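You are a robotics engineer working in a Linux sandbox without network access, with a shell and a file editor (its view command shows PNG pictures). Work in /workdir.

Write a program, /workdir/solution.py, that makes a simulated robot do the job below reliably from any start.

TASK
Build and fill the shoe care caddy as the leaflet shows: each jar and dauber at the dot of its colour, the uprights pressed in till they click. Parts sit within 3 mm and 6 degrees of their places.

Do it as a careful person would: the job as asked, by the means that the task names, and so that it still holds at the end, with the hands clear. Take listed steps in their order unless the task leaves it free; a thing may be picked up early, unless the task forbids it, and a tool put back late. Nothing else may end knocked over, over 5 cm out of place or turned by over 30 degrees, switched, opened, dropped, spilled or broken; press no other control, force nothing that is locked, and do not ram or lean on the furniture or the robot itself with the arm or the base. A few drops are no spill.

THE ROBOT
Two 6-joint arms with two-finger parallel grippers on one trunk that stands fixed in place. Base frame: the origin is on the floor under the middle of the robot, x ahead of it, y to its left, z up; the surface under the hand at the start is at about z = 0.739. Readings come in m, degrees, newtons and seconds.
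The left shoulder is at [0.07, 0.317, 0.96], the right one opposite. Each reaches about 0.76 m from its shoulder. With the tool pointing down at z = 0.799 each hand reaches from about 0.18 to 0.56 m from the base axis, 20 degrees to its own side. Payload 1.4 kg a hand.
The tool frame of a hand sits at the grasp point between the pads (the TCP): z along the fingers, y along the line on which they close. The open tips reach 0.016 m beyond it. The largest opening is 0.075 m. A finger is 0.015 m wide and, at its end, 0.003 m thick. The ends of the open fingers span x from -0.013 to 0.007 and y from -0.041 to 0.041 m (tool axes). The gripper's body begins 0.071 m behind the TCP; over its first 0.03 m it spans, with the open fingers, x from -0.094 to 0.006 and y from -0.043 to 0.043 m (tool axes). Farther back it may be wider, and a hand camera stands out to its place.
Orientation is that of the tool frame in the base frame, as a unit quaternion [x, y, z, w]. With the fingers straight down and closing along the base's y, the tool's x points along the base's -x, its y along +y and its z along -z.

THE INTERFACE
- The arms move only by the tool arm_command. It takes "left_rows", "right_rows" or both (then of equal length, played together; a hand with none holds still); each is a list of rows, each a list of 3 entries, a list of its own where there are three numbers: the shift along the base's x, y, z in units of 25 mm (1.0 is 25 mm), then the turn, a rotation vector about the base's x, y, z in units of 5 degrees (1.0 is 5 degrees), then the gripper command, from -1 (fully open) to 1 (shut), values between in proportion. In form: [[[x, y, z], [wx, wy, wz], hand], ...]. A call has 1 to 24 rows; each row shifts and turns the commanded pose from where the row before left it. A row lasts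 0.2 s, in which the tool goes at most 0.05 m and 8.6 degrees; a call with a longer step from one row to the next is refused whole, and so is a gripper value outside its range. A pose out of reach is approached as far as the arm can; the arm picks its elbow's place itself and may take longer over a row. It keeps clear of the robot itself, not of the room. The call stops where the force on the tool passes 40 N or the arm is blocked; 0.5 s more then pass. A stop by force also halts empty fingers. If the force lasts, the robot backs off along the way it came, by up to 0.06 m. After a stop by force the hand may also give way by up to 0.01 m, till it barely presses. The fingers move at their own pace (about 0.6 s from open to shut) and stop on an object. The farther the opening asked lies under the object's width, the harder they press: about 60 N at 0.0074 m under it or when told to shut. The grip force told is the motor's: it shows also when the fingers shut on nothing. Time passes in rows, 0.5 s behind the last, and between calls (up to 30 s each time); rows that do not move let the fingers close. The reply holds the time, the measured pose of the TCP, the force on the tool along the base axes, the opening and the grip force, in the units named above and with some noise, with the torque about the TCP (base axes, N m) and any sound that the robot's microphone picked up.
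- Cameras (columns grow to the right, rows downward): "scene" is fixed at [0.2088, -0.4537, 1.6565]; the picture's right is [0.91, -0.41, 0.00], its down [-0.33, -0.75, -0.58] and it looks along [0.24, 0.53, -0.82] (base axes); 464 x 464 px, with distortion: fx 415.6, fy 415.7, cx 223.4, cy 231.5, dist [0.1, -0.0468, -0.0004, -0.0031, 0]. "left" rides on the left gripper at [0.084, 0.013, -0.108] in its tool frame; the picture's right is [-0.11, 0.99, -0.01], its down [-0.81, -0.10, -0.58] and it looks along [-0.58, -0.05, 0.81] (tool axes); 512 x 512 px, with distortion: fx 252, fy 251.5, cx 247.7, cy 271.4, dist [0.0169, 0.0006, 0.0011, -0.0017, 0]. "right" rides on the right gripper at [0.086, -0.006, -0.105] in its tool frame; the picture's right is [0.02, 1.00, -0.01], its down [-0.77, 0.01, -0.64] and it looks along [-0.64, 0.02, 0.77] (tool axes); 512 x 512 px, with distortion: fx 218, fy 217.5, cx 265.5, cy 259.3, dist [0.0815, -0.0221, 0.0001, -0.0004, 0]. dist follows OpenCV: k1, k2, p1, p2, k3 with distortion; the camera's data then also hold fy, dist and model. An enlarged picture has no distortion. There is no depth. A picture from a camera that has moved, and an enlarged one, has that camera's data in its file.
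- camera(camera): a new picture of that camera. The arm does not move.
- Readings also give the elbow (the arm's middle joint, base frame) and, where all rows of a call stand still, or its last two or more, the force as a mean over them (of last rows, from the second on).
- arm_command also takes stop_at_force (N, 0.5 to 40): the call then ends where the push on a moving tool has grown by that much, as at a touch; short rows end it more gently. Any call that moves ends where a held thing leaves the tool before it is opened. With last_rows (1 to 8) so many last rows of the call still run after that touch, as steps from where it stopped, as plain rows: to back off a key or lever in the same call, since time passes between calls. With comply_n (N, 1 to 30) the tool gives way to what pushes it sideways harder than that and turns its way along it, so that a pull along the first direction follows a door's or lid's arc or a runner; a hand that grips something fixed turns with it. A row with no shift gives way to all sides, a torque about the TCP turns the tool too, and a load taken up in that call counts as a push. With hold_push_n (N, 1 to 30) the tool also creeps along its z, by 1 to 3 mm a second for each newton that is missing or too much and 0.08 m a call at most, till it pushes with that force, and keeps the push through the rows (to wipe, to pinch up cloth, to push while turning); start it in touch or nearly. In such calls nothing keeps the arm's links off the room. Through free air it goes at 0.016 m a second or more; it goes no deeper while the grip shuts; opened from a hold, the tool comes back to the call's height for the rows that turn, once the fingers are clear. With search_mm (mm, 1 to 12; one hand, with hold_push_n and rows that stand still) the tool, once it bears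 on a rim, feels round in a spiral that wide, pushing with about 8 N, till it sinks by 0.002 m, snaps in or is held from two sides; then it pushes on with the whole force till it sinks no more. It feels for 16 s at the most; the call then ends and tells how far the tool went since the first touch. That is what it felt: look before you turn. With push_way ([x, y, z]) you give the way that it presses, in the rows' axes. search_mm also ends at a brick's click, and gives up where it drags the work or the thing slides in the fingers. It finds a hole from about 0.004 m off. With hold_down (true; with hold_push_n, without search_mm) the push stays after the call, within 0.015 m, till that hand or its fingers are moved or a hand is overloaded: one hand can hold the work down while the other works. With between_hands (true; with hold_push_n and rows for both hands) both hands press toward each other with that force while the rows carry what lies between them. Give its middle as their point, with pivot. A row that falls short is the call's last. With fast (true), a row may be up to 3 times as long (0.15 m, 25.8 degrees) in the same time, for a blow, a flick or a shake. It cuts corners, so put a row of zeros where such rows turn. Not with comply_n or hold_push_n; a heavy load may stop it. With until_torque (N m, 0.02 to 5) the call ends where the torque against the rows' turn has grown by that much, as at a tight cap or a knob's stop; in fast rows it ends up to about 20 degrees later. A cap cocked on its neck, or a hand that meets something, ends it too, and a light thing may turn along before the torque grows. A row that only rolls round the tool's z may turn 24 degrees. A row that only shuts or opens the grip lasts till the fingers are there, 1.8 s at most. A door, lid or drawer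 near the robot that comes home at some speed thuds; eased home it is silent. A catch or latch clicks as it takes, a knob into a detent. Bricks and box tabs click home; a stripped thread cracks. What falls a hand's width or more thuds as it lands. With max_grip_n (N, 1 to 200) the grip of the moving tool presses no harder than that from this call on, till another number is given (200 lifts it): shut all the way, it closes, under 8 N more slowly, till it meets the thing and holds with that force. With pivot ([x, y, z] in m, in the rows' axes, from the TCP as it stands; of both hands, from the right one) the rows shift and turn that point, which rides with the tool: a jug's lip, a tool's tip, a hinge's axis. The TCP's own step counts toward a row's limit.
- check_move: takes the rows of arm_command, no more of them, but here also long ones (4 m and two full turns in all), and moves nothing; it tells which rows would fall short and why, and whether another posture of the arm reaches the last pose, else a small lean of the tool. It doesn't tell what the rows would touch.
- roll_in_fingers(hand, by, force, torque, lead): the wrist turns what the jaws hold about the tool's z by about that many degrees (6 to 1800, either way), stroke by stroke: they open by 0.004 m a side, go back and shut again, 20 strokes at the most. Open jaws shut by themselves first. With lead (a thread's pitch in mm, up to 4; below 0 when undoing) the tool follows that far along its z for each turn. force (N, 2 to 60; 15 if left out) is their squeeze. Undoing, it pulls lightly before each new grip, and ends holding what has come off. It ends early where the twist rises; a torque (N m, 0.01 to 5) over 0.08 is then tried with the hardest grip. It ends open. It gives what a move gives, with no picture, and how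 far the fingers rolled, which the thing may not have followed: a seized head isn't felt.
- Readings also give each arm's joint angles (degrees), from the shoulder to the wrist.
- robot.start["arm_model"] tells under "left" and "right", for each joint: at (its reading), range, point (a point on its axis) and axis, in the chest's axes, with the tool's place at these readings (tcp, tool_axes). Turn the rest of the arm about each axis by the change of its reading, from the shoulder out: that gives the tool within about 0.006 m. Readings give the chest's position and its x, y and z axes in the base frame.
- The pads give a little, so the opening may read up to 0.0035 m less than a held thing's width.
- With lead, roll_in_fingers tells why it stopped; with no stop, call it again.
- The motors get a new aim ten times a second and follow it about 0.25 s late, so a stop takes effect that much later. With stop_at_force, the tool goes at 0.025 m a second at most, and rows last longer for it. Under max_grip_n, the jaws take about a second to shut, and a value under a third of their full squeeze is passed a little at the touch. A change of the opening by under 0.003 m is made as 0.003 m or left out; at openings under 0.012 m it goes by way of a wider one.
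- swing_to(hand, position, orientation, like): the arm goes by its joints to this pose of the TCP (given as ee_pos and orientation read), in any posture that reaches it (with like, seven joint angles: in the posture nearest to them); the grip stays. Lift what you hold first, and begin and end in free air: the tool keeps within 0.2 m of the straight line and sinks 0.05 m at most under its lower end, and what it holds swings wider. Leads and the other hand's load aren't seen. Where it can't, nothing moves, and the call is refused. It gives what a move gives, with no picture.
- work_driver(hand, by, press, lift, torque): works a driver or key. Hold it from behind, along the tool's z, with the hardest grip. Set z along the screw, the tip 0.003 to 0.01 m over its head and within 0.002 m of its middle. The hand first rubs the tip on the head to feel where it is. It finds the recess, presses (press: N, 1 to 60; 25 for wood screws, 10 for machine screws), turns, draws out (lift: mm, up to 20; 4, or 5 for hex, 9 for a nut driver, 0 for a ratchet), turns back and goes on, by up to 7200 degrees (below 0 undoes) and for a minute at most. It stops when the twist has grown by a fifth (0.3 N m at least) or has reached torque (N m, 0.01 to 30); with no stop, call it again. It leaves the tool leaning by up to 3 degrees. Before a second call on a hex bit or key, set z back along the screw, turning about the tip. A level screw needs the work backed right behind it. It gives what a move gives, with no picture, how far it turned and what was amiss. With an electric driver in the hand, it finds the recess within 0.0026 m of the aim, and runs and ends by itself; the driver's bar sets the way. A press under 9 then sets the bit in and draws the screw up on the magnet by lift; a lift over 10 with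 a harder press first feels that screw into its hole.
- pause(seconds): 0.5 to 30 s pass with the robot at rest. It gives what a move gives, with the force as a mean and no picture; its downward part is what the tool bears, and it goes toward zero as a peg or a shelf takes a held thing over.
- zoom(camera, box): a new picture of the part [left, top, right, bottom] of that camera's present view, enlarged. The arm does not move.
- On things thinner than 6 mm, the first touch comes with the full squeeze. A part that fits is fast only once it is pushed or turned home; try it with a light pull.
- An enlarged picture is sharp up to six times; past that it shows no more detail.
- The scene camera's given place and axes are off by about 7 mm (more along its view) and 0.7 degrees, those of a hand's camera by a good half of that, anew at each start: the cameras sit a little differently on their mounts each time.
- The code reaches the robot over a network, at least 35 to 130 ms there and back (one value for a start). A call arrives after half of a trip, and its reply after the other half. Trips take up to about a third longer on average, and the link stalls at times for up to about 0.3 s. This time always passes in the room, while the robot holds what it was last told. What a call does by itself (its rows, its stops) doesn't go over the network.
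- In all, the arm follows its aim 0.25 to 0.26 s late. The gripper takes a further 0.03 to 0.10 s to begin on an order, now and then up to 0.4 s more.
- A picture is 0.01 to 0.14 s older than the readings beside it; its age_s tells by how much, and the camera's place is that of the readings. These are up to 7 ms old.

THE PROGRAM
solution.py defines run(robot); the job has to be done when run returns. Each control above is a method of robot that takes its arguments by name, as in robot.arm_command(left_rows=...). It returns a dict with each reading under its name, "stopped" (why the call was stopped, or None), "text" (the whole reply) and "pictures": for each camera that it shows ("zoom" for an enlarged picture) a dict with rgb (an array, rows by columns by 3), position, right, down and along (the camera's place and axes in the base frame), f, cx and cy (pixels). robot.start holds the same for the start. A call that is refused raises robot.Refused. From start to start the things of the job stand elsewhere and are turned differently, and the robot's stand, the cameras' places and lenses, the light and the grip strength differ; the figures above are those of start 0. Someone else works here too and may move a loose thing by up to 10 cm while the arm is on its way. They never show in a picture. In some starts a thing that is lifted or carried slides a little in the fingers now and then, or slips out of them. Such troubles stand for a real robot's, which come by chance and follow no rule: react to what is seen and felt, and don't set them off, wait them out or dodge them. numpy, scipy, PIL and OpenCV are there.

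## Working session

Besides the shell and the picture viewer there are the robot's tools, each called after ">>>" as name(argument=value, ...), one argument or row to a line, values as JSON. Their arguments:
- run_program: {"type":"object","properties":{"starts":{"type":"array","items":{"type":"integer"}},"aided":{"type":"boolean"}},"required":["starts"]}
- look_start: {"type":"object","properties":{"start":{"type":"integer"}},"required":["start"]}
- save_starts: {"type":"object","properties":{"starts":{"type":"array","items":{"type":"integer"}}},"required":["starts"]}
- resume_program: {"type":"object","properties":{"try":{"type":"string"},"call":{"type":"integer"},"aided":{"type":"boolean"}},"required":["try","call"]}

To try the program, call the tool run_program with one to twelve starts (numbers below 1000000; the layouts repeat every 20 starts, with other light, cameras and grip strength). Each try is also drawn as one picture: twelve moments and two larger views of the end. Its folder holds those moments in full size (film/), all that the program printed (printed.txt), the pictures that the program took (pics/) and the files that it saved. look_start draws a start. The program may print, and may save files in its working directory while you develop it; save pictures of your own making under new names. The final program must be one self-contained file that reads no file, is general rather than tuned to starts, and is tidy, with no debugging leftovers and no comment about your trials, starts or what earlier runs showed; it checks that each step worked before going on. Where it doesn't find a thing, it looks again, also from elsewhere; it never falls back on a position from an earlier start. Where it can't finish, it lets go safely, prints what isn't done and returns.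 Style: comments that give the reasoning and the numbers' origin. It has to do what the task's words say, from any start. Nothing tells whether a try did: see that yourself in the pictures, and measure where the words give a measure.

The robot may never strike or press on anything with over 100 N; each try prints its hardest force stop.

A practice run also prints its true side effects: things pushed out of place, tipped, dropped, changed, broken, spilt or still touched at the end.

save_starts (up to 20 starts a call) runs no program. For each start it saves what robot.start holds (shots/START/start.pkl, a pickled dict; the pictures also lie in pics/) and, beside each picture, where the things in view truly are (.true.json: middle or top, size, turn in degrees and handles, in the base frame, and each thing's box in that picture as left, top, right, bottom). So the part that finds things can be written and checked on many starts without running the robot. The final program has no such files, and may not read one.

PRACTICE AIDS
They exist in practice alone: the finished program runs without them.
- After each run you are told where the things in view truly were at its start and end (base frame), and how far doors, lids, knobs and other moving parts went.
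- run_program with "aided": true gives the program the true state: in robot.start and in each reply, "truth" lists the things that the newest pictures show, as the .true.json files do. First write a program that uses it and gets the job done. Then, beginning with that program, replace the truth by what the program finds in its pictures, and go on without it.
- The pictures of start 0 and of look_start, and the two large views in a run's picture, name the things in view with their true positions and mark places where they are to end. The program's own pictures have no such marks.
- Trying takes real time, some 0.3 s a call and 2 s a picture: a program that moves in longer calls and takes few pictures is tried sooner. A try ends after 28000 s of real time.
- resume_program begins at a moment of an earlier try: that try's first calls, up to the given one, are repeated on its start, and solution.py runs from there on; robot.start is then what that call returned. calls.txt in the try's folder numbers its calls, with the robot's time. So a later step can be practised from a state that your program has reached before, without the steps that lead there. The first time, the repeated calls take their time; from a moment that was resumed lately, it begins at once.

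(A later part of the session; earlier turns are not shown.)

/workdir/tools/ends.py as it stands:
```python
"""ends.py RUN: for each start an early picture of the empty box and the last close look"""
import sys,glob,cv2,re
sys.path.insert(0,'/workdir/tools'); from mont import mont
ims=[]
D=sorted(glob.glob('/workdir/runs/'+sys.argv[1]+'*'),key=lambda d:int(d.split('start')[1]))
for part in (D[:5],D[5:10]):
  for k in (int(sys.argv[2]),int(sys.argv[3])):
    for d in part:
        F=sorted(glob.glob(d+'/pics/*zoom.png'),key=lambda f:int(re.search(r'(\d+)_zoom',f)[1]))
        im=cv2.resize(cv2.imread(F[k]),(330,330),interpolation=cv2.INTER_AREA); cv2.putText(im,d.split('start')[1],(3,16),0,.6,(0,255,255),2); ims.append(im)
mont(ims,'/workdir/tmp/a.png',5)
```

>>> run_program(
  starts=[121,122,123,125,127,128,129,130,132,137],
)

```text
start 121: the program ran to its end; ended at 1612 s after 1145 calls; force stops 0; side effects: none; picture: runs/051_start121/film.png
truly, at the start (base frame, m): caddy box middle [0.427, 0.195, 0.759], turned -11.0 degrees; long divider middle [0.418, -0.138, 0.76], turned -128.0 degrees; short divider middle [0.355, -0.089, 0.76], turned 142.0 degrees; short divider middle [0.387, -0.114, 0.76], turned -39.0 degrees; shine brush middle [0.38, -0.285, 0.763], turned 9.0 degrees; handle bar middle [0.626, 0.277, 0.749], turned 81.0 degrees; black cream jar middle [0.558, 0.591, 0.763], turned -75.0 degrees; black cream dauber middle [0.453, 0.395, 0.795], turned -53.0 degrees; brown cream jar middle [0.61, 0.493, 0.763], turned -37.0 degrees; brown cream dauber middle [0.436, 0.446, 0.795], turned -169.0 degrees; red cream jar middle [0.364, 0.578, 0.763], turned -92.0 degrees; red cream dauber middle [0.469, 0.343, 0.795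], turned -106.0 degrees; peg middle [0.635, -0.059, 0.753], turned -86.0 degrees; peg middle [0.639, -0.108, 0.753], turned -86.0 degrees; upright middle [0.5, 0.457, 0.82], turned 108.0 degrees; upright middle [0.527, 0.372, 0.82], turned -73.0 degrees
truly, at the end (base frame, m): caddy box middle [0.328, 0.093, 0.759], turned 25.0 degrees; long divider middle [0.331, 0.086, 0.763], turned -155.0 degrees; short divider middle [0.313, 0.047, 0.763], turned 25.0 degrees; short divider middle [0.373, 0.074, 0.763], turned 25.0 degrees; shine brush middle [0.318, 0.117, 0.771], turned 25.0 degrees; handle bar middle [0.331, 0.086, 0.871], turned 25.0 degrees; black cream jar middle [0.283, 0.028, 0.771], turned -127.0 degrees; black cream dauber middle [0.239, 0.127, 0.798], turned -28.0 degrees; brown cream jar middle [0.345, 0.056, 0.771], turned -57.0 degrees; brown cream dauber middle [0.3, 0.155, 0.798], turned 141.0 degrees; red cream jar middle [0.405, 0.084, 0.771], turned -172.0 degrees; red cream dauber middle [0.36, 0.183, 0.798], turned 54.0 degrees; peg middle [0.226, 0.03, 0.883], turned 24.0 degrees; peg middle [0.442, 0.13, 0.883], turned 20.0 degrees; upright middle [0.222, 0.036, 0.823], turned 25.0 degrees; upright middle [0.44, 0.136, 0.823], turned -155.0 degrees
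The caddy is built and filled.

start 122: the program ran to its end; ended at 1733 s after 1204 calls; force stops 0; side effects: none; picture: runs/051_start122/film.png
truly, at the start (base frame, m): caddy box middle [0.398, -0.025, 0.749], turned -39.0 degrees; long divider middle [0.384, -0.28, 0.75], turned -133.0 degrees; short divider middle [0.325, -0.223, 0.75], turned 137.0 degrees; short divider middle [0.355, -0.252, 0.75], turned 137.0 degrees; shine brush middle [0.702, -0.375, 0.754], turned -109.0 degrees; handle bar middle [0.601, -0.061, 0.739], turned -94.0 degrees; black cream jar middle [0.383, 0.399, 0.754], turned -88.0 degrees; black cream dauber middle [0.535, 0.312, 0.786], turned 132.0 degrees; brown cream jar middle [0.769, 0.323, 0.754], turned -99.0 degrees; brown cream dauber middle [0.52, 0.257, 0.786], turned 61.0 degrees; red cream jar middle [0.527, 0.41, 0.754], turned 26.0 degrees; red cream dauber middle [0.504, 0.203, 0.786], turned -38.0 degrees; peg middle [0.524, -0.255, 0.743], turned -107.0 degrees; peg middle [0.508, -0.307, 0.743], turned -107.0 degrees; upright middle [0.597, 0.283, 0.812], turned 74.0 degrees; upright middle [0.571, 0.195, 0.812], turned 74.0 degrees
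truly, at the end (base frame, m): caddy box middle [0.355, -0.011, 0.749], turned 34.0 degrees; long divider middle [0.359, -0.018, 0.753], turned -146.0 degrees; short divider middle [0.348, -0.062, 0.753], turned 34.0 degrees; short divider middle [0.405, -0.023, 0.753], turned 34.0 degrees; shine brush middle [0.34, 0.01, 0.762], turned 34.0 degrees; handle bar middle [0.36, -0.017, 0.865], turned -146.0 degrees; black cream jar middle [0.321, -0.086, 0.762], turned -159.0 degrees; black cream dauber middle [0.259, 0.008, 0.789], turned 61.0 degrees; brown cream jar middle [0.379, -0.047, 0.762], turned -125.0 degrees; brown cream dauber middle [0.316, 0.046, 0.789], turned -85.0 degrees; red cream jar middle [0.438, -0.008, 0.762], turned -150.0 degrees; red cream dauber middle [0.373, 0.085, 0.789], turned 131.0 degrees; peg middle [0.26, -0.092, 0.878], turned 35.0 degrees; peg middle [0.467, 0.045, 0.878], turned 31.0 degrees; upright middle [0.257, -0.087, 0.816], turned 34.0 degrees; upright middle [0.462, 0.051, 0.816], turned 34.0 degrees
The caddy is built and filled.

start 123: the program ran to its end; ended at 1628 s after 1158 calls; force stops 0; side effects: none; picture: runs/051_start123/film.png
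truly, at the start (base frame, m): caddy box middle [0.417, -0.036, 0.755], turned -97.0 degrees; long divider middle [0.507, -0.284, 0.756], turned -93.0 degrees; short divider middle [0.431, -0.274, 0.756], turned 177.0 degrees; short divider middle [0.469, -0.276, 0.756], turned 177.0 degrees; shine brush middle [0.53, -0.473, 0.759], turned -5.0 degrees; handle bar middle [0.659, -0.019, 0.745], turned 126.0 degrees; black cream jar middle [0.382, 0.341, 0.759], turned 37.0 degrees; black cream dauber middle [0.419, 0.237, 0.789], turned 57.0 degrees; brown cream jar middle [0.561, 0.359, 0.759], turned 168.0 degrees; brown cream dauber middle [0.374, 0.208, 0.789], turned -3.0 degrees; red cream jar middle [0.801, 0.28, 0.759], turned 137.0 degrees; red cream dauber middle [0.464, 0.265, 0.789], turned 14.0 degrees; peg middle [0.628, -0.297, 0.749], turned -90.0 degrees; peg middle [0.628, -0.348, 0.749], turned -90.0 degrees; upright middle [0.489, 0.207, 0.814], turned 32.0 degrees; upright middle [0.416, 0.161, 0.814], turned 32.0 degrees
truly, at the end (base frame, m): caddy box middle [0.416, -0.036, 0.755], turned -97.0 degrees; long divider middle [0.409, -0.035, 0.758], turned -97.0 degrees; short divider middle [0.385, 0.001, 0.758], turned -97.0 degrees; short divider middle [0.377, -0.063, 0.758], turned -98.0 degrees; shine brush middle [0.44, -0.039, 0.767], turned 82.0 degrees; handle bar middle [0.409, -0.035, 0.863], turned 82.0 degrees; black cream jar middle [0.385, 0.033, 0.767], turned -30.0 degrees; black cream dauber middle [0.49, 0.02, 0.792], turned -24.0 degrees; brown cream jar middle [0.378, -0.031, 0.767], turned 26.0 degrees; brown cream dauber middle [0.481, -0.045, 0.792], turned 124.0 degrees; red cream jar middle [0.369, -0.095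, 0.767], turned 98.0 degrees; red cream dauber middle [0.473, -0.109, 0.792], turned 36.0 degrees; peg middle [0.419, 0.082, 0.875], turned -98.0 degrees; peg middle [0.387, -0.149, 0.875], turned -98.0 degrees; upright middle [0.424, 0.08, 0.817], turned 83.0 degrees; upright middle [0.394, -0.15, 0.817], turned -97.0 degrees
The caddy is built and filled.

start 125: the program ran to its end; ended at 1532 s after 1092 calls; force stops 0; side effects: none; picture: runs/051_start125/film.png
truly, at the start (base frame, m): caddy box middle [0.354, 0.017, 0.755], turned 103.0 degrees; long divider middle [0.508, -0.224, 0.756], turned -100.0 degrees; short divider middle [0.432, -0.212, 0.756], turned 170.0 degrees; short divider middle [0.47, -0.218, 0.756], turned 170.0 degrees; shine brush middle [0.603, -0.363, 0.76], turned 25.0 degrees; handle bar middle [0.613, -0.035, 0.746], turned -106.0 degrees; black cream jar middle [0.576, 0.35, 0.76], turned -151.0 degrees; black cream dauber middle [0.457, 0.274, 0.79], turned -90.0 degrees; brown cream jar middle [0.44, 0.462, 0.76], turned 17.0 degrees; brown cream dauber middle [0.444, 0.325, 0.79], turned -109.0 degrees; red cream jar middle [0.248, 0.389, 0.76], turned 67.0 degrees; red cream dauber middle [0.431, 0.375, 0.79], turned -40.0 degrees; peg middle [0.698, -0.161, 0.75], turned -103.0 degrees; peg middle [0.687, -0.21, 0.75], turned -103.0 degrees; upright middle [0.494, 0.382, 0.814], turned 104.0 degrees; upright middle [0.515, 0.298, 0.814], turned 104.0 degrees
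truly, at the end (base frame, m): caddy box middle [0.354, -0.005, 0.755], turned 33.0 degrees; long divider middle [0.358, -0.012, 0.759], turned -147.0 degrees; short divider middle [0.347, -0.053, 0.759], turned 33.0 degrees; short divider middle [0.4, -0.018, 0.759], turned 33.0 degrees; shine brush middle [0.341, 0.014, 0.767], turned 33.0 degrees; handle bar middle [0.358, -0.011, 0.863], turned -147.0 degrees; black cream jar middle [0.32, -0.073, 0.767], turned 166.0 degrees; black cream dauber middle [0.264, 0.013, 0.793], turned 47.0 degrees; brown cream jar middle [0.375, -0.039, 0.767], turned -71.0 degrees; brown cream dauber middle [0.318, 0.048, 0.793], turned 14.0 degrees; red cream jar middle [0.429, -0.003, 0.767], turned 24.0 degrees; red cream dauber middle [0.373, 0.084, 0.793], turned -113.0 degrees; peg middle [0.264, -0.079, 0.875], turned 32.0 degrees; peg middle [0.457, 0.047, 0.876], turned 32.0 degrees; upright middle [0.261, -0.075, 0.818], turned 33.0 degrees; upright middle [0.455, 0.051, 0.818], turned 33.0 degrees
The caddy is built and filled.

start 127: the program ran to its end; ended at 1579 s after 1124 calls; force stops 0; side effects: none; picture: runs/051_start127/film.png
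truly, at the start (base frame, m): caddy box middle [0.403, -0.056, 0.757], turned -7.0 degrees; long divider middle [0.407, -0.361, 0.759], turned -107.0 degrees; short divider middle [0.329, -0.337, 0.759], turned 163.0 degrees; short divider middle [0.368, -0.349, 0.759], turned 163.0 degrees; shine brush middle [0.529, -0.457, 0.762], turned 156.0 degrees; handle bar middle [0.611, -0.111, 0.747], turned -111.0 degrees; black cream jar middle [0.437, 0.28, 0.762], turned 165.0 degrees; black cream dauber middle [0.463, 0.159, 0.794], turned -153.0 degrees; brown cream jar middle [0.665, 0.134, 0.762], turned 85.0 degrees; brown cream dauber middle [0.456, 0.103, 0.794], turned -146.0 degrees; red cream jar middle [0.622, 0.262, 0.762], turned 153.0 degrees; red cream dauber middle [0.47, 0.214, 0.794], turned 78.0 degrees; peg middle [0.651, -0.323, 0.751], turned -119.0 degrees; peg middle [0.625, -0.371, 0.751], turned -117.0 degrees; upright middle [0.535, 0.196, 0.82], turned 83.0 degrees; upright middle [0.523, 0.105, 0.82], turned 86.0 degrees
truly, at the end (base frame, m): caddy box middle [0.33, 0.049, 0.757], turned -79.0 degrees; long divider middle [0.321, 0.048, 0.762], turned -79.0 degrees; short divider middle [0.286, 0.076, 0.762], turned -78.0 degrees; short divider middle [0.299, 0.009, 0.762], turned -78.0 degrees; shine brush middle [0.354, 0.053, 0.77], turned -79.0 degrees; handle bar middle [0.322, 0.048, 0.873], turned -79.0 degrees; black cream jar middle [0.275, 0.11, 0.77], turned -34.0 degrees; black cream dauber middle [0.384, 0.13, 0.797], turned -67.0 degrees; brown cream jar middle [0.287, 0.042, 0.77], turned -38.0 degrees; brown cream dauber middle [0.398, 0.063, 0.797], turned -150.0 degrees; red cream jar middle [0.301, -0.027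, 0.77], turned 29.0 degrees; red cream dauber middle [0.411, -0.005, 0.797], turned -150.0 degrees; peg middle [0.339, -0.075, 0.885], turned -78.0 degrees; peg middle [0.292, 0.167, 0.885], turned -77.0 degrees; upright middle [0.346, -0.073, 0.824], turned 101.0 degrees; upright middle [0.298, 0.168, 0.824], turned 101.0 degrees
Trouble: the brush does not sit in its place.
The caddy is built and filled.

start 128: the program ran to its end; ended at 1690 s after 1236 calls; force stops 0; side effects: none; picture: runs/051_start128/film.png
truly, at the start (base frame, m): caddy box middle [0.484, 0.103, 0.751], turned -89.0 degrees; long divider middle [0.519, -0.183, 0.752], turned -63.0 degrees; short divider middle [0.447, -0.219, 0.752], turned -153.0 degrees; short divider middle [0.483, -0.201, 0.752], turned -153.0 degrees; shine brush middle [0.617, -0.339, 0.756], turned 4.0 degrees; handle bar middle [0.631, 0.229, 0.741], turned -99.0 degrees; black cream jar middle [0.571, 0.481, 0.756], turned -18.0 degrees; black cream dauber middle [0.31, 0.265, 0.787], turned 59.0 degrees; brown cream jar middle [0.334, 0.491, 0.756], turned 153.0 degrees; brown cream dauber middle [0.295, 0.318, 0.787], turned -42.0 degrees; red cream jar middle [0.454, 0.402, 0.756], turned -43.0 degrees; red cream dauber middle [0.28, 0.371, 0.787], turned 17.0 degrees; peg middle [0.667, -0.111, 0.745], turned -69.0 degrees; peg middle [0.687, -0.161, 0.745], turned -69.0 degrees; upright middle [0.345, 0.379, 0.813], turned 106.0 degrees; upright middle [0.37, 0.292, 0.813], turned 106.0 degrees
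truly, at the end (base frame, m): caddy box middle [0.343, 0.065, 0.751], turned 26.0 degrees; long divider middle [0.346, 0.058, 0.755], turned 26.0 degrees; short divider middle [0.389, 0.047, 0.755], turned 26.0 degrees; short divider middle [0.329, 0.017, 0.755], turned 26.0 degrees; shine brush middle [0.331, 0.088, 0.764], turned 27.0 degrees; handle bar middle [0.346, 0.058, 0.865], turned 26.0 degrees; black cream jar middle [0.3, -0.001, 0.764], turned -128.0 degrees; black cream dauber middle [0.252, 0.096, 0.79], turned -154.0 degrees; brown cream jar middle [0.36, 0.03, 0.764], turned 41.0 degrees; brown cream dauber middle [0.313, 0.127, 0.79], turned 89.0 degrees; red cream jar middle [0.422, 0.058, 0.764], turned -77.0 degrees; red cream dauber middle [0.373, 0.156, 0.79], turned -48.0 degrees; peg middle [0.24, -0.002, 0.877], turned 24.0 degrees; peg middle [0.458, 0.106, 0.877], turned 25.0 degrees; upright middle [0.455, 0.112, 0.816], turned 26.0 degrees; upright middle [0.237, 0.004, 0.816], turned 27.0 degrees
The caddy is built and filled.

start 129: the program ran to its end; ended at 1595 s after 1128 calls; force stops 0; side effects: none; picture: runs/051_start129/film.png
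truly, at the start (base frame, m): caddy box middle [0.448, -0.066, 0.753], turned 64.0 degrees; long divider middle [0.391, -0.319, 0.749], turned -80.0 degrees; short divider middle [0.291, -0.336, 0.754], turned -170.0 degrees; short divider middle [0.331, -0.329, 0.754], turned -170.0 degrees; shine brush middle [0.409, -0.479, 0.757], turned 0.0 degrees; handle bar middle [0.638, -0.042, 0.742], turned -112.0 degrees; black cream jar middle [0.732, 0.19, 0.757], turned -19.0 degrees; black cream dauber middle [0.467, 0.155, 0.789], turned 165.0 degrees; brown cream jar middle [0.546, 0.349, 0.757], turned 70.0 degrees; brown cream dauber middle [0.497, 0.203, 0.789], turned -105.0 degrees; red cream jar middle [0.368, 0.306, 0.757], turned 70.0 degrees; red cream dauber middle [0.527, 0.25, 0.789], turned 151.0 degrees; peg middle [0.539, -0.35, 0.747], turned -137.0 degrees; peg middle [0.501, -0.386, 0.747], turned -137.0 degrees; upright middle [0.577, 0.206, 0.816], turned 58.0 degrees; upright middle [0.528, 0.128, 0.816], turned 58.0 degrees
truly, at the end (base frame, m): caddy box middle [0.346, -0.009, 0.753], turned 43.0 degrees; long divider middle [0.352, -0.015, 0.757], turned 43.0 degrees; short divider middle [0.397, -0.014, 0.757], turned 43.0 degrees; short divider middle [0.346, -0.06, 0.757], turned 43.0 degrees; shine brush middle [0.329, 0.011, 0.765], turned 43.0 degrees; handle bar middle [0.352, -0.015, 0.868], turned -137.0 degrees; black cream jar middle [0.324, -0.087, 0.765], turned -65.0 degrees; black cream dauber middle [0.248, -0.005, 0.792], turned -48.0 degrees; brown cream jar middle [0.375, -0.04, 0.765], turned -80.0 degrees; brown cream dauber middle [0.299, 0.041, 0.792], turned 134.0 degrees; red cream jar middle [0.425,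 0.006, 0.765], turned 54.0 degrees; red cream dauber middle [0.35, 0.088, 0.792], turned 104.0 degrees; peg middle [0.446, 0.064, 0.881], turned 42.0 degrees; peg middle [0.266, -0.104, 0.881], turned 43.0 degrees; upright middle [0.262, -0.099, 0.819], turned 43.0 degrees; upright middle [0.442, 0.069, 0.819], turned 43.0 degrees
The caddy is built and filled.

start 130: the program ran to its end; ended at 1720 s after 1168 calls; force stops 0; side effects: none; picture: runs/051_start130/film.png
truly, at the start (base frame, m): caddy box middle [0.427, 0.061, 0.756], turned 86.0 degrees; long divider middle [0.416, -0.226, 0.757], turned -79.0 degrees; short divider middle [0.332, -0.242, 0.757], turned -169.0 degrees; short divider middle [0.374, -0.234, 0.757], turned -169.0 degrees; shine brush middle [0.414, -0.382, 0.76], turned -5.0 degrees; handle bar middle [0.606, 0.124, 0.745], turned -83.0 degrees; black cream jar middle [0.611, 0.367, 0.76], turned 39.0 degrees; black cream dauber middle [0.385, 0.376, 0.794], turned -18.0 degrees; brown cream jar middle [0.317, 0.336, 0.76], turned 179.0 degrees; brown cream dauber middle [0.378, 0.259, 0.794], turned 134.0 degrees; red cream jar middle [0.723, 0.429, 0.76], turned 39.0 degrees; red cream dauber middle [0.382, 0.318, 0.794], turned -47.0 degrees; peg middle [0.569, -0.167, 0.749], turned -113.0 degrees; peg middle [0.55, -0.212, 0.749], turned -113.0 degrees; upright middle [0.453, 0.361, 0.821], turned 87.0 degrees; upright middle [0.448, 0.266, 0.821], turned 87.0 degrees
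truly, at the end (base frame, m): caddy box middle [0.339, 0.007, 0.756], turned 24.0 degrees; long divider middle [0.343, -0.001, 0.76], turned -156.0 degrees; short divider middle [0.323, -0.044, 0.76], turned 24.0 degrees; short divider middle [0.388, -0.014, 0.76], turned 24.0 degrees; shine brush middle [0.329, 0.032, 0.769], turned 25.0 degrees; handle bar middle [0.343, -0.001, 0.876], turned 25.0 degrees; black cream jar middle [0.294, -0.061, 0.769], turned -56.0 degrees; black cream dauber middle [0.244, 0.043, 0.797], turned -83.0 degrees; brown cream jar middle [0.357, -0.033, 0.769], turned -37.0 degrees; brown cream dauber middle [0.309, 0.073, 0.797], turned -67.0 degrees; red cream jar middle [0.423, -0.003, 0.769], turned -86.0 degrees; red cream dauber middle [0.375, 0.102, 0.797], turned -82.0 degrees; peg middle [0.462, 0.047, 0.889], turned 21.0 degrees; peg middle [0.229, -0.06, 0.889], turned 25.0 degrees; upright middle [0.226, -0.053, 0.825], turned 25.0 degrees; upright middle [0.46, 0.053, 0.825], turned 25.0 degrees
Trouble: the box is not where it was.
The caddy is built and filled.

start 132: the program ran to its end; ended at 2236 s after 1412 calls; force stops 0; side effects: none; picture: runs/051_start132/film.png
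truly, at the start (base frame, m): caddy box middle [0.457, -0.274, 0.755], turned -134.0 degrees; long divider middle [0.259, -0.445, 0.756], turned -127.0 degrees; short divider middle [0.186, -0.4, 0.756], turned 143.0 degrees; short divider middle [0.22, -0.426, 0.756], turned 143.0 degrees; shine brush middle [0.197, -0.588, 0.76], turned -17.0 degrees; handle bar middle [0.256, -0.149, 0.745], turned 59.0 degrees; black cream jar middle [0.527, 0.206, 0.76], turned 47.0 degrees; black cream dauber middle [0.426, 0.167, 0.794], turned 1.0 degrees; brown cream jar middle [0.724, -0.167, 0.76], turned 73.0 degrees; brown cream dauber middle [0.397, 0.115, 0.794], turned 99.0 degrees; red cream jar middle [0.749, 0.071, 0.76], turned -175.0 degrees; red cream dauber middle [0.368, 0.063, 0.794], turned 132.0 degrees; peg middle [0.37, -0.471, 0.748], turned -119.0 degrees; peg middle [0.345, -0.515, 0.748], turned -119.0 degrees; upright middle [0.482, 0.123, 0.822], turned -121.0 degrees; upright middle [0.435, 0.039, 0.822], turned 61.0 degrees
truly, at the end (base frame, m): caddy box middle [0.457, -0.273, 0.755], turned -135.0 degrees; long divider middle [0.451, -0.267, 0.76], turned 45.0 degrees; short divider middle [0.454, -0.219, 0.76], turned -135.0 degrees; short divider middle [0.404, -0.271, 0.76], turned -135.0 degrees; shine brush middle [0.478, -0.293, 0.769], turned 45.0 degrees; handle bar middle [0.451, -0.267, 0.877], turned 45.0 degrees; black cream jar middle [0.476, -0.19, 0.769], turned -10.0 degrees; black cream dauber middle [0.561, -0.273, 0.797], turned -56.0 degrees; brown cream jar middle [0.425, -0.242, 0.769], turned 57.0 degrees; brown cream dauber middle [0.51, -0.325, 0.797], turned 27.0 degrees; red cream jar middle [0.375, -0.294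, 0.769], turned 158.0 degrees; red cream dauber middle [0.459, -0.377, 0.797], turned -119.0 degrees; peg middle [0.537, -0.17, 0.89], turned -135.0 degrees; peg middle [0.356, -0.355, 0.89], turned -135.0 degrees; upright middle [0.543, -0.175, 0.825], turned 46.0 degrees; upright middle [0.36, -0.36, 0.825], turned 45.0 degrees
Trouble: the jaws closed to 0 mm, which is not the red jar.
Trouble: the jaws closed to 0 mm, which is not the red jar.
The caddy is built and filled.

start 137: the program ran to its end; ended at 1584 s after 1081 calls; force stops 0; side effects: none; picture: runs/051_start137/film.png
truly, at the start (base frame, m): caddy box middle [0.318, 0.213, 0.753], turned -44.0 degrees; long divider middle [0.581, 0.07, 0.754], turned -61.0 degrees; short divider middle [0.512, 0.032, 0.754], turned -151.0 degrees; short divider middle [0.547, 0.051, 0.754], turned -151.0 degrees; shine brush middle [0.695, -0.032, 0.757], turned 35.0 degrees; handle bar middle [0.589, 0.32, 0.743], turned -34.0 degrees; black cream jar middle [0.361, 0.689, 0.757], turned -127.0 degrees; black cream dauber middle [0.232, 0.579, 0.788], turned -28.0 degrees; brown cream jar middle [0.112, 0.512, 0.757], turned 85.0 degrees; brown cream dauber middle [0.238, 0.471, 0.788], turned 41.0 degrees; red cream jar middle [0.158, 0.616, 0.757], turned -40.0 degrees; red cream dauber middle [0.235, 0.525, 0.788], turned -88.0 degrees; peg middle [0.614, 0.199, 0.747], turned -57.0 degrees; peg middle [0.641, 0.158, 0.747], turned -57.0 degrees; upright middle [0.296, 0.573, 0.813], turned 94.0 degrees; upright middle [0.301, 0.485, 0.813], turned 96.0 degrees
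truly, at the end (base frame, m): caddy box middle [0.377, 0.111, 0.753], turned -128.0 degrees; long divider middle [0.37, 0.116, 0.756], turned 52.0 degrees; short divider middle [0.368, 0.16, 0.756], turned -128.0 degrees; short divider middle [0.327, 0.107, 0.756], turned -128.0 degrees; shine brush middle [0.395, 0.096, 0.765], turned 53.0 degrees; handle bar middle [0.37, 0.116, 0.864], turned 52.0 degrees; black cream jar middle [0.385, 0.188, 0.765], turned -150.0 degrees; black cream dauber middle [0.47, 0.123, 0.791], turned 69.0 degrees; brown cream jar middle [0.344, 0.137, 0.765], turned -148.0 degrees; brown cream dauber middle [0.429, 0.071, 0.791], turned -101.0 degrees; red cream jar middle [0.303, 0.083, 0.765], turned 177.0 degrees; red cream dauber middle [0.389, 0.018, 0.791], turned 114.0 degrees; peg middle [0.438, 0.214, 0.876], turned -127.0 degrees; peg middle [0.292, 0.026, 0.876], turned -129.0 degrees; upright middle [0.298, 0.022, 0.816], turned 53.0 degrees; upright middle [0.443, 0.21, 0.816], turned 52.0 degrees
The caddy is built and filled.
```

```bash
cd /workdir && cat > tmp/r051.txt <<'E'
121:328 93 759 25;331 86 763 -155;313 47 763 25;373 74 763 25;318 117 771 25;331 86 871 25;283 28 771 0;239 127 798 0;345 56 771 0;300 155 798 0;405 84 771 0;360 183 798 0;226 30 883 24;442 130 883 20;222 36 823 25;440 136 823 -155
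122:355 -11 749 34;359 -18 753 -146;348 -62 753 34;405 -23 753 34;340 10 762 34;360 -17 865 -146;321 -86 762 0;259 8 789 0;379 -47 762 0;316 46 789 0;438 -8 762 0;373 85 789 0;260 -92 878 35;467 45 878 31;257 -87 816 34;462 51 816 34
123:416 -36 755 -97;409 -35 758 -97;385 1 758 -97;377 -63 758 -98;440 -39 767 82;409 -35 863 82;385 33 767 0;490 20 792 0;378 -31 767 0;481 -45 792 0;369 -95 767 0;473 -109 792 0;419 82 875 -98;387 -149 875 -98;424 80 817 83;394 -150 817 -97
125:354 -5 755 33;358 -12 759 -147;347 -53 759 33;400 -18 759 33;341 14 767 33;358 -11 863 -147;320 -73 767 0;264 13 793 0;375 -39 767 0;318 48 793 0;429 -3 767 0;373 84 793 0;264 -79 875 32;457 47 876 32;261 -75 818 33;455 51 818 33
127:330 49 757 -79;321 48 762 -79;286 76 762 -78;299 9 762 -78;354 53 770 -79;322 48 873 -79;275 110 770 0;384 130 797 0;287 42 770 0;398 63 797 0;301 -27 770 0;411 -5 797 0;339 -75 885 -78;292 167 885 -77;346 -73 824 101;298 168 824 101
128:343 65 751 26;346 58 755 26;389 47 755 26;329 17 755 26;331 88 764 27;346 58 865 26;300 -1 764 0;252 96 790 0;360 30 764 0;313 127 790 0;422 58 764 0;373 156 790 0;240 -2 877 24;458 106 877 25;455 112 816 26;237 4 816 27
129:346 -9 753 43;352 -15 757 43;397 -14 757 43;346 -60 757 43;329 11 765 43;352 -15 868 -137;324 -87 765 0;248 -5 792 0;375 -40 765 0;299 41 792 0;425 6 765 0;350 88 792 0;446 64 881 42;266 -104 881 43;262 -99 819 43;442 69 819 43
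130:339 7 756 24;343 -1 760 -156;323 -44 760 24;388 -14 760 24;329 32 769 25;343 -1 876 25;294 -61 769 0;244 43 797 0;357 -33 769 0;309 73 797 0;423 -3 769 0;375 102 797 0;462 47 889 21;229 -60 889 25;226 -53 825 25;460 53 825 25
132:457 -273 755 -135;451 -267 760 45;454 -219 760 -135;404 -271 760 -135;478 -293 769 45;451 -267 877 45;476 -190 769 0;561 -273 797 0;425 -242 769 0;510 -325 797 0;375 -294 769 0;459 -377 797 0;537 -170 890 -135;356 -355 890 -135;543 -175 825 46;360 -360 825 45
137:377 111 753 -128;370 116 756 52;368 160 756 -128;327 107 756 -128;395 96 765 53;370 116 864 52;385 188 765 0;470 123 791 0;344 137 765 0;429 71 791 0;303 83 765 0;389 18 791 0;438 214 876 -127;292 26 876 -129;298 22 816 53;443 210 816 52
E
python tools/rscore.py tmp/r051.txt; python tools/ends.py 051 1 -1; python -c "
import cv2; a=cv2.imread('tmp/a.png'); cv2.imwrite('tmp/a.png',cv2.resize(a,None,fx=.75,fy=.75,interpolation=cv2.INTER_AREA))"; md5sum solution.py runs/051_start121/solution.py; sed -n 1,45p solution.py; grep -n -i -E "open\(|pickle|truth|trial|start [0-9]|earlier run|TODO|debug" solution.py
```

```text
121 s 0.990 worst peg 1.7 (raw 1.8) mean 0.8 yaw 5 jars kbr daubers kbr upright dz [-0.6 -0.6]
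122 s 1.022 worst jar 2.6 (raw 2.5) mean 0.9 yaw 3 jars kbr daubers kbr upright dz [0.2 0.2]
123 s 0.961 worst peg 1.8 (raw 3.2) mean 0.6 yaw 1 jars kbr daubers kbr upright dz [-0. -0.]
125 s 0.957 worst peg 2.1 (raw 1.9) mean 0.8 yaw 1 jars kbr daubers kbr upright dz [0.2 0.2]
127 s 1.018 worst jar 1.9 (raw 2.2) mean 1.0 yaw 2 jars kbr daubers kbr upright dz [0.3 0.3]
128 s 1.002 worst jar 1.9 (raw 2.3) mean 0.7 yaw 2 jars kbr daubers kbr upright dz [-0.3 -0.3]
129 s 1.017 worst brush 1.7 (raw 1.6) mean 0.8 yaw 1 jars kbr daubers kbr upright dz [-0. -0.]
130 s 1.062 worst jar 2.2 (raw 2.9) mean 0.8 yaw 3 jars kbr daubers kbr upright dz [0. 0.]
132 s 1.077 worst peg 1.8 (raw 2.7) mean 0.9 yaw 1 jars kbr daubers kbr upright dz [-0.5 -0.5]
137 s 0.981 worst jar 1.3 (raw 1.7) mean 0.7 yaw 1 jars kbr daubers kbr upright dz [-0.4 -0.4]
672d2cf8a1c9f05bef07310e5f7fe9d1  solution.py
672d2cf8a1c9f05bef07310e5f7fe9d1  runs/051_start121/solution.py
"""Builds and fills the shoe care caddy.

The leaflet's order is: long divider, short dividers, brush and jars, daubers, uprights, bar, pegs.
Jars and daubers go to the dots of their colours, which are read from the box.

The fits leave about half a millimetre, while the arms' readings are off by millimetres and degrees.
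So everything is measured with the hands' cameras, by fitting the edges of the kit's known shapes:

1. Both arms are calibrated on the box, which also gives the table's height and the kit's scale.
2. The table is surveyed for the parts, for what is in the way and for walls.
3. The box is slid to where both hands reach all of its seats, and far parts are drawn near.
4. Each part is taken with a grip that also suits its seat, by way of the table if need be. It goes
   in by small steps while both cameras measure it against the box, and once more when it is let go.
   The uprights are pressed ever harder till their catches are heard.

A step that fails raises Trouble. The hands then get clear, everything is looked at anew, and the
work goes on from how things are found.

Poses are 4 x 4 matrices in the base frame. Lengths are in metres and angles in radians, but the
kit's shapes and the spreads of errors are written in millimetres and degrees.
"""
import collections
import contextlib
import functools
import itertools
import re

import cv2
import numpy as np
from scipy import ndimage
from scipy.optimize import least_squares
from scipy.spatial import ConvexHull
from scipy.spatial.transform import Rotation


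class Trouble(Exception):
    """A step did not work. The text says what was seen or felt."""


class NoWay(Trouble):
    """A move could not be planned, so nothing has moved."""


# The libraries raise their own errors when a picture leaves a fit or a search nothing to work on.
FAILURES = (Trouble, ValueError, cv2.error)
```

View /workdir/tmp/a.png

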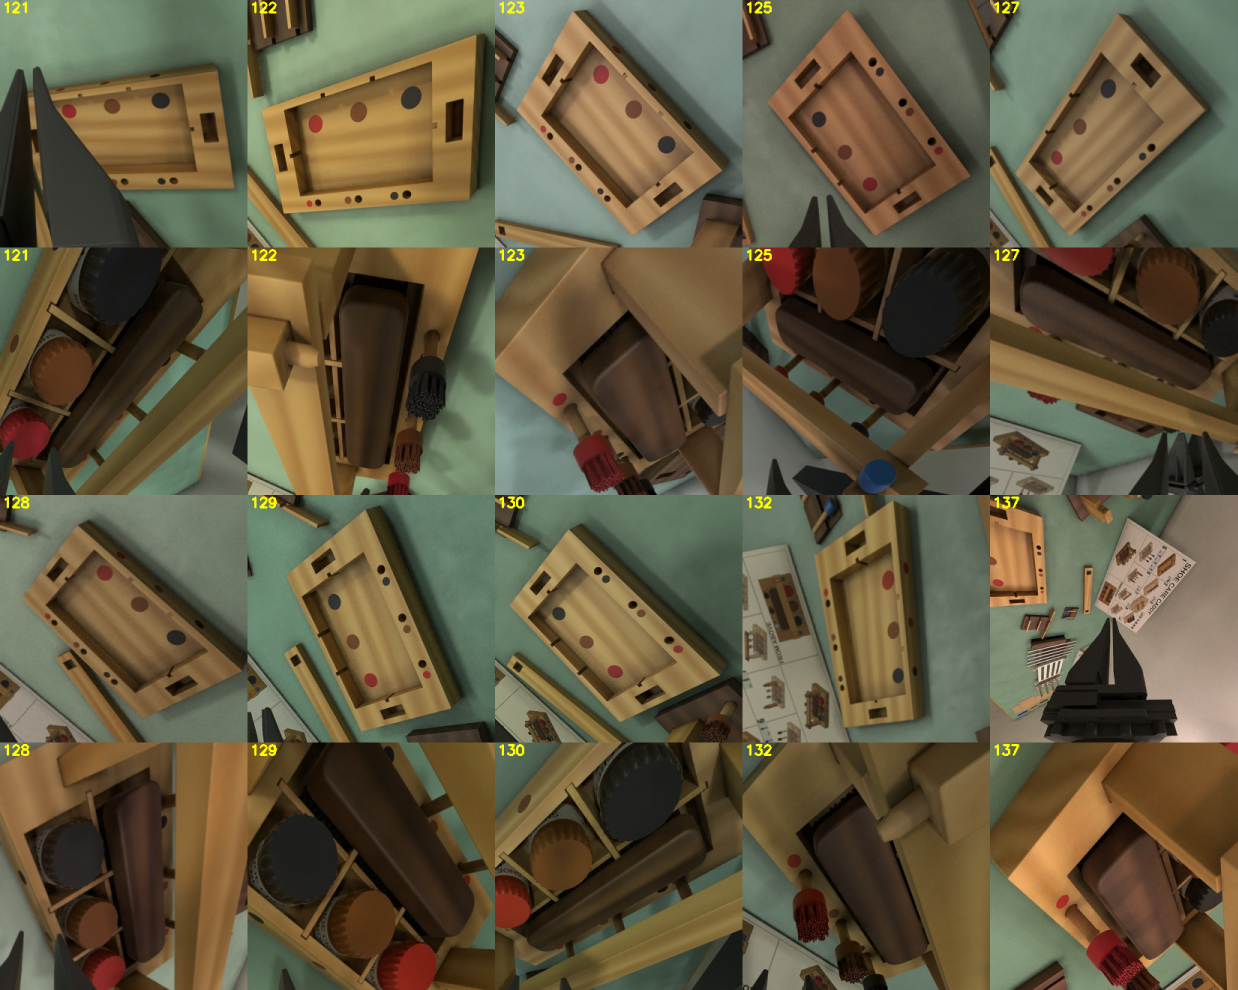

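```bash
cd /workdir && tools/Z 051_start132 560 900; tools/Z 051_start130 150 420
```

```text
611'.......620'......629'....635'......643'.646'....652'.655'..659'......667........................693'..697'.700'....706'..710'...716.......................740.742.....749........758'.761'..765'.768'..772'.775'...781'..785'..789..792..795...............812'.815'.818'..822'.825'..829'.832'..837'...842'...847'..851.853.855.857...862........................887.889.891................909'..913'.916'...921'..925'.....932..............947'....953'........
183..186..190.192.194.196..200.202.204..208.210..214..217.219.222.224.226.229..232..236..239'..243'..248'.251'..255'.258'.261'.265'..269.271...276..................295.298..301.................320.322..325................343'..347'...352'.......361'......370'.373'.376'.379'.382'.385'.388'.391'.394'.397'...402'....408................426'.429'...434'.437'.440'.443'.446'.449'.453'.456'...461'...466...................
```

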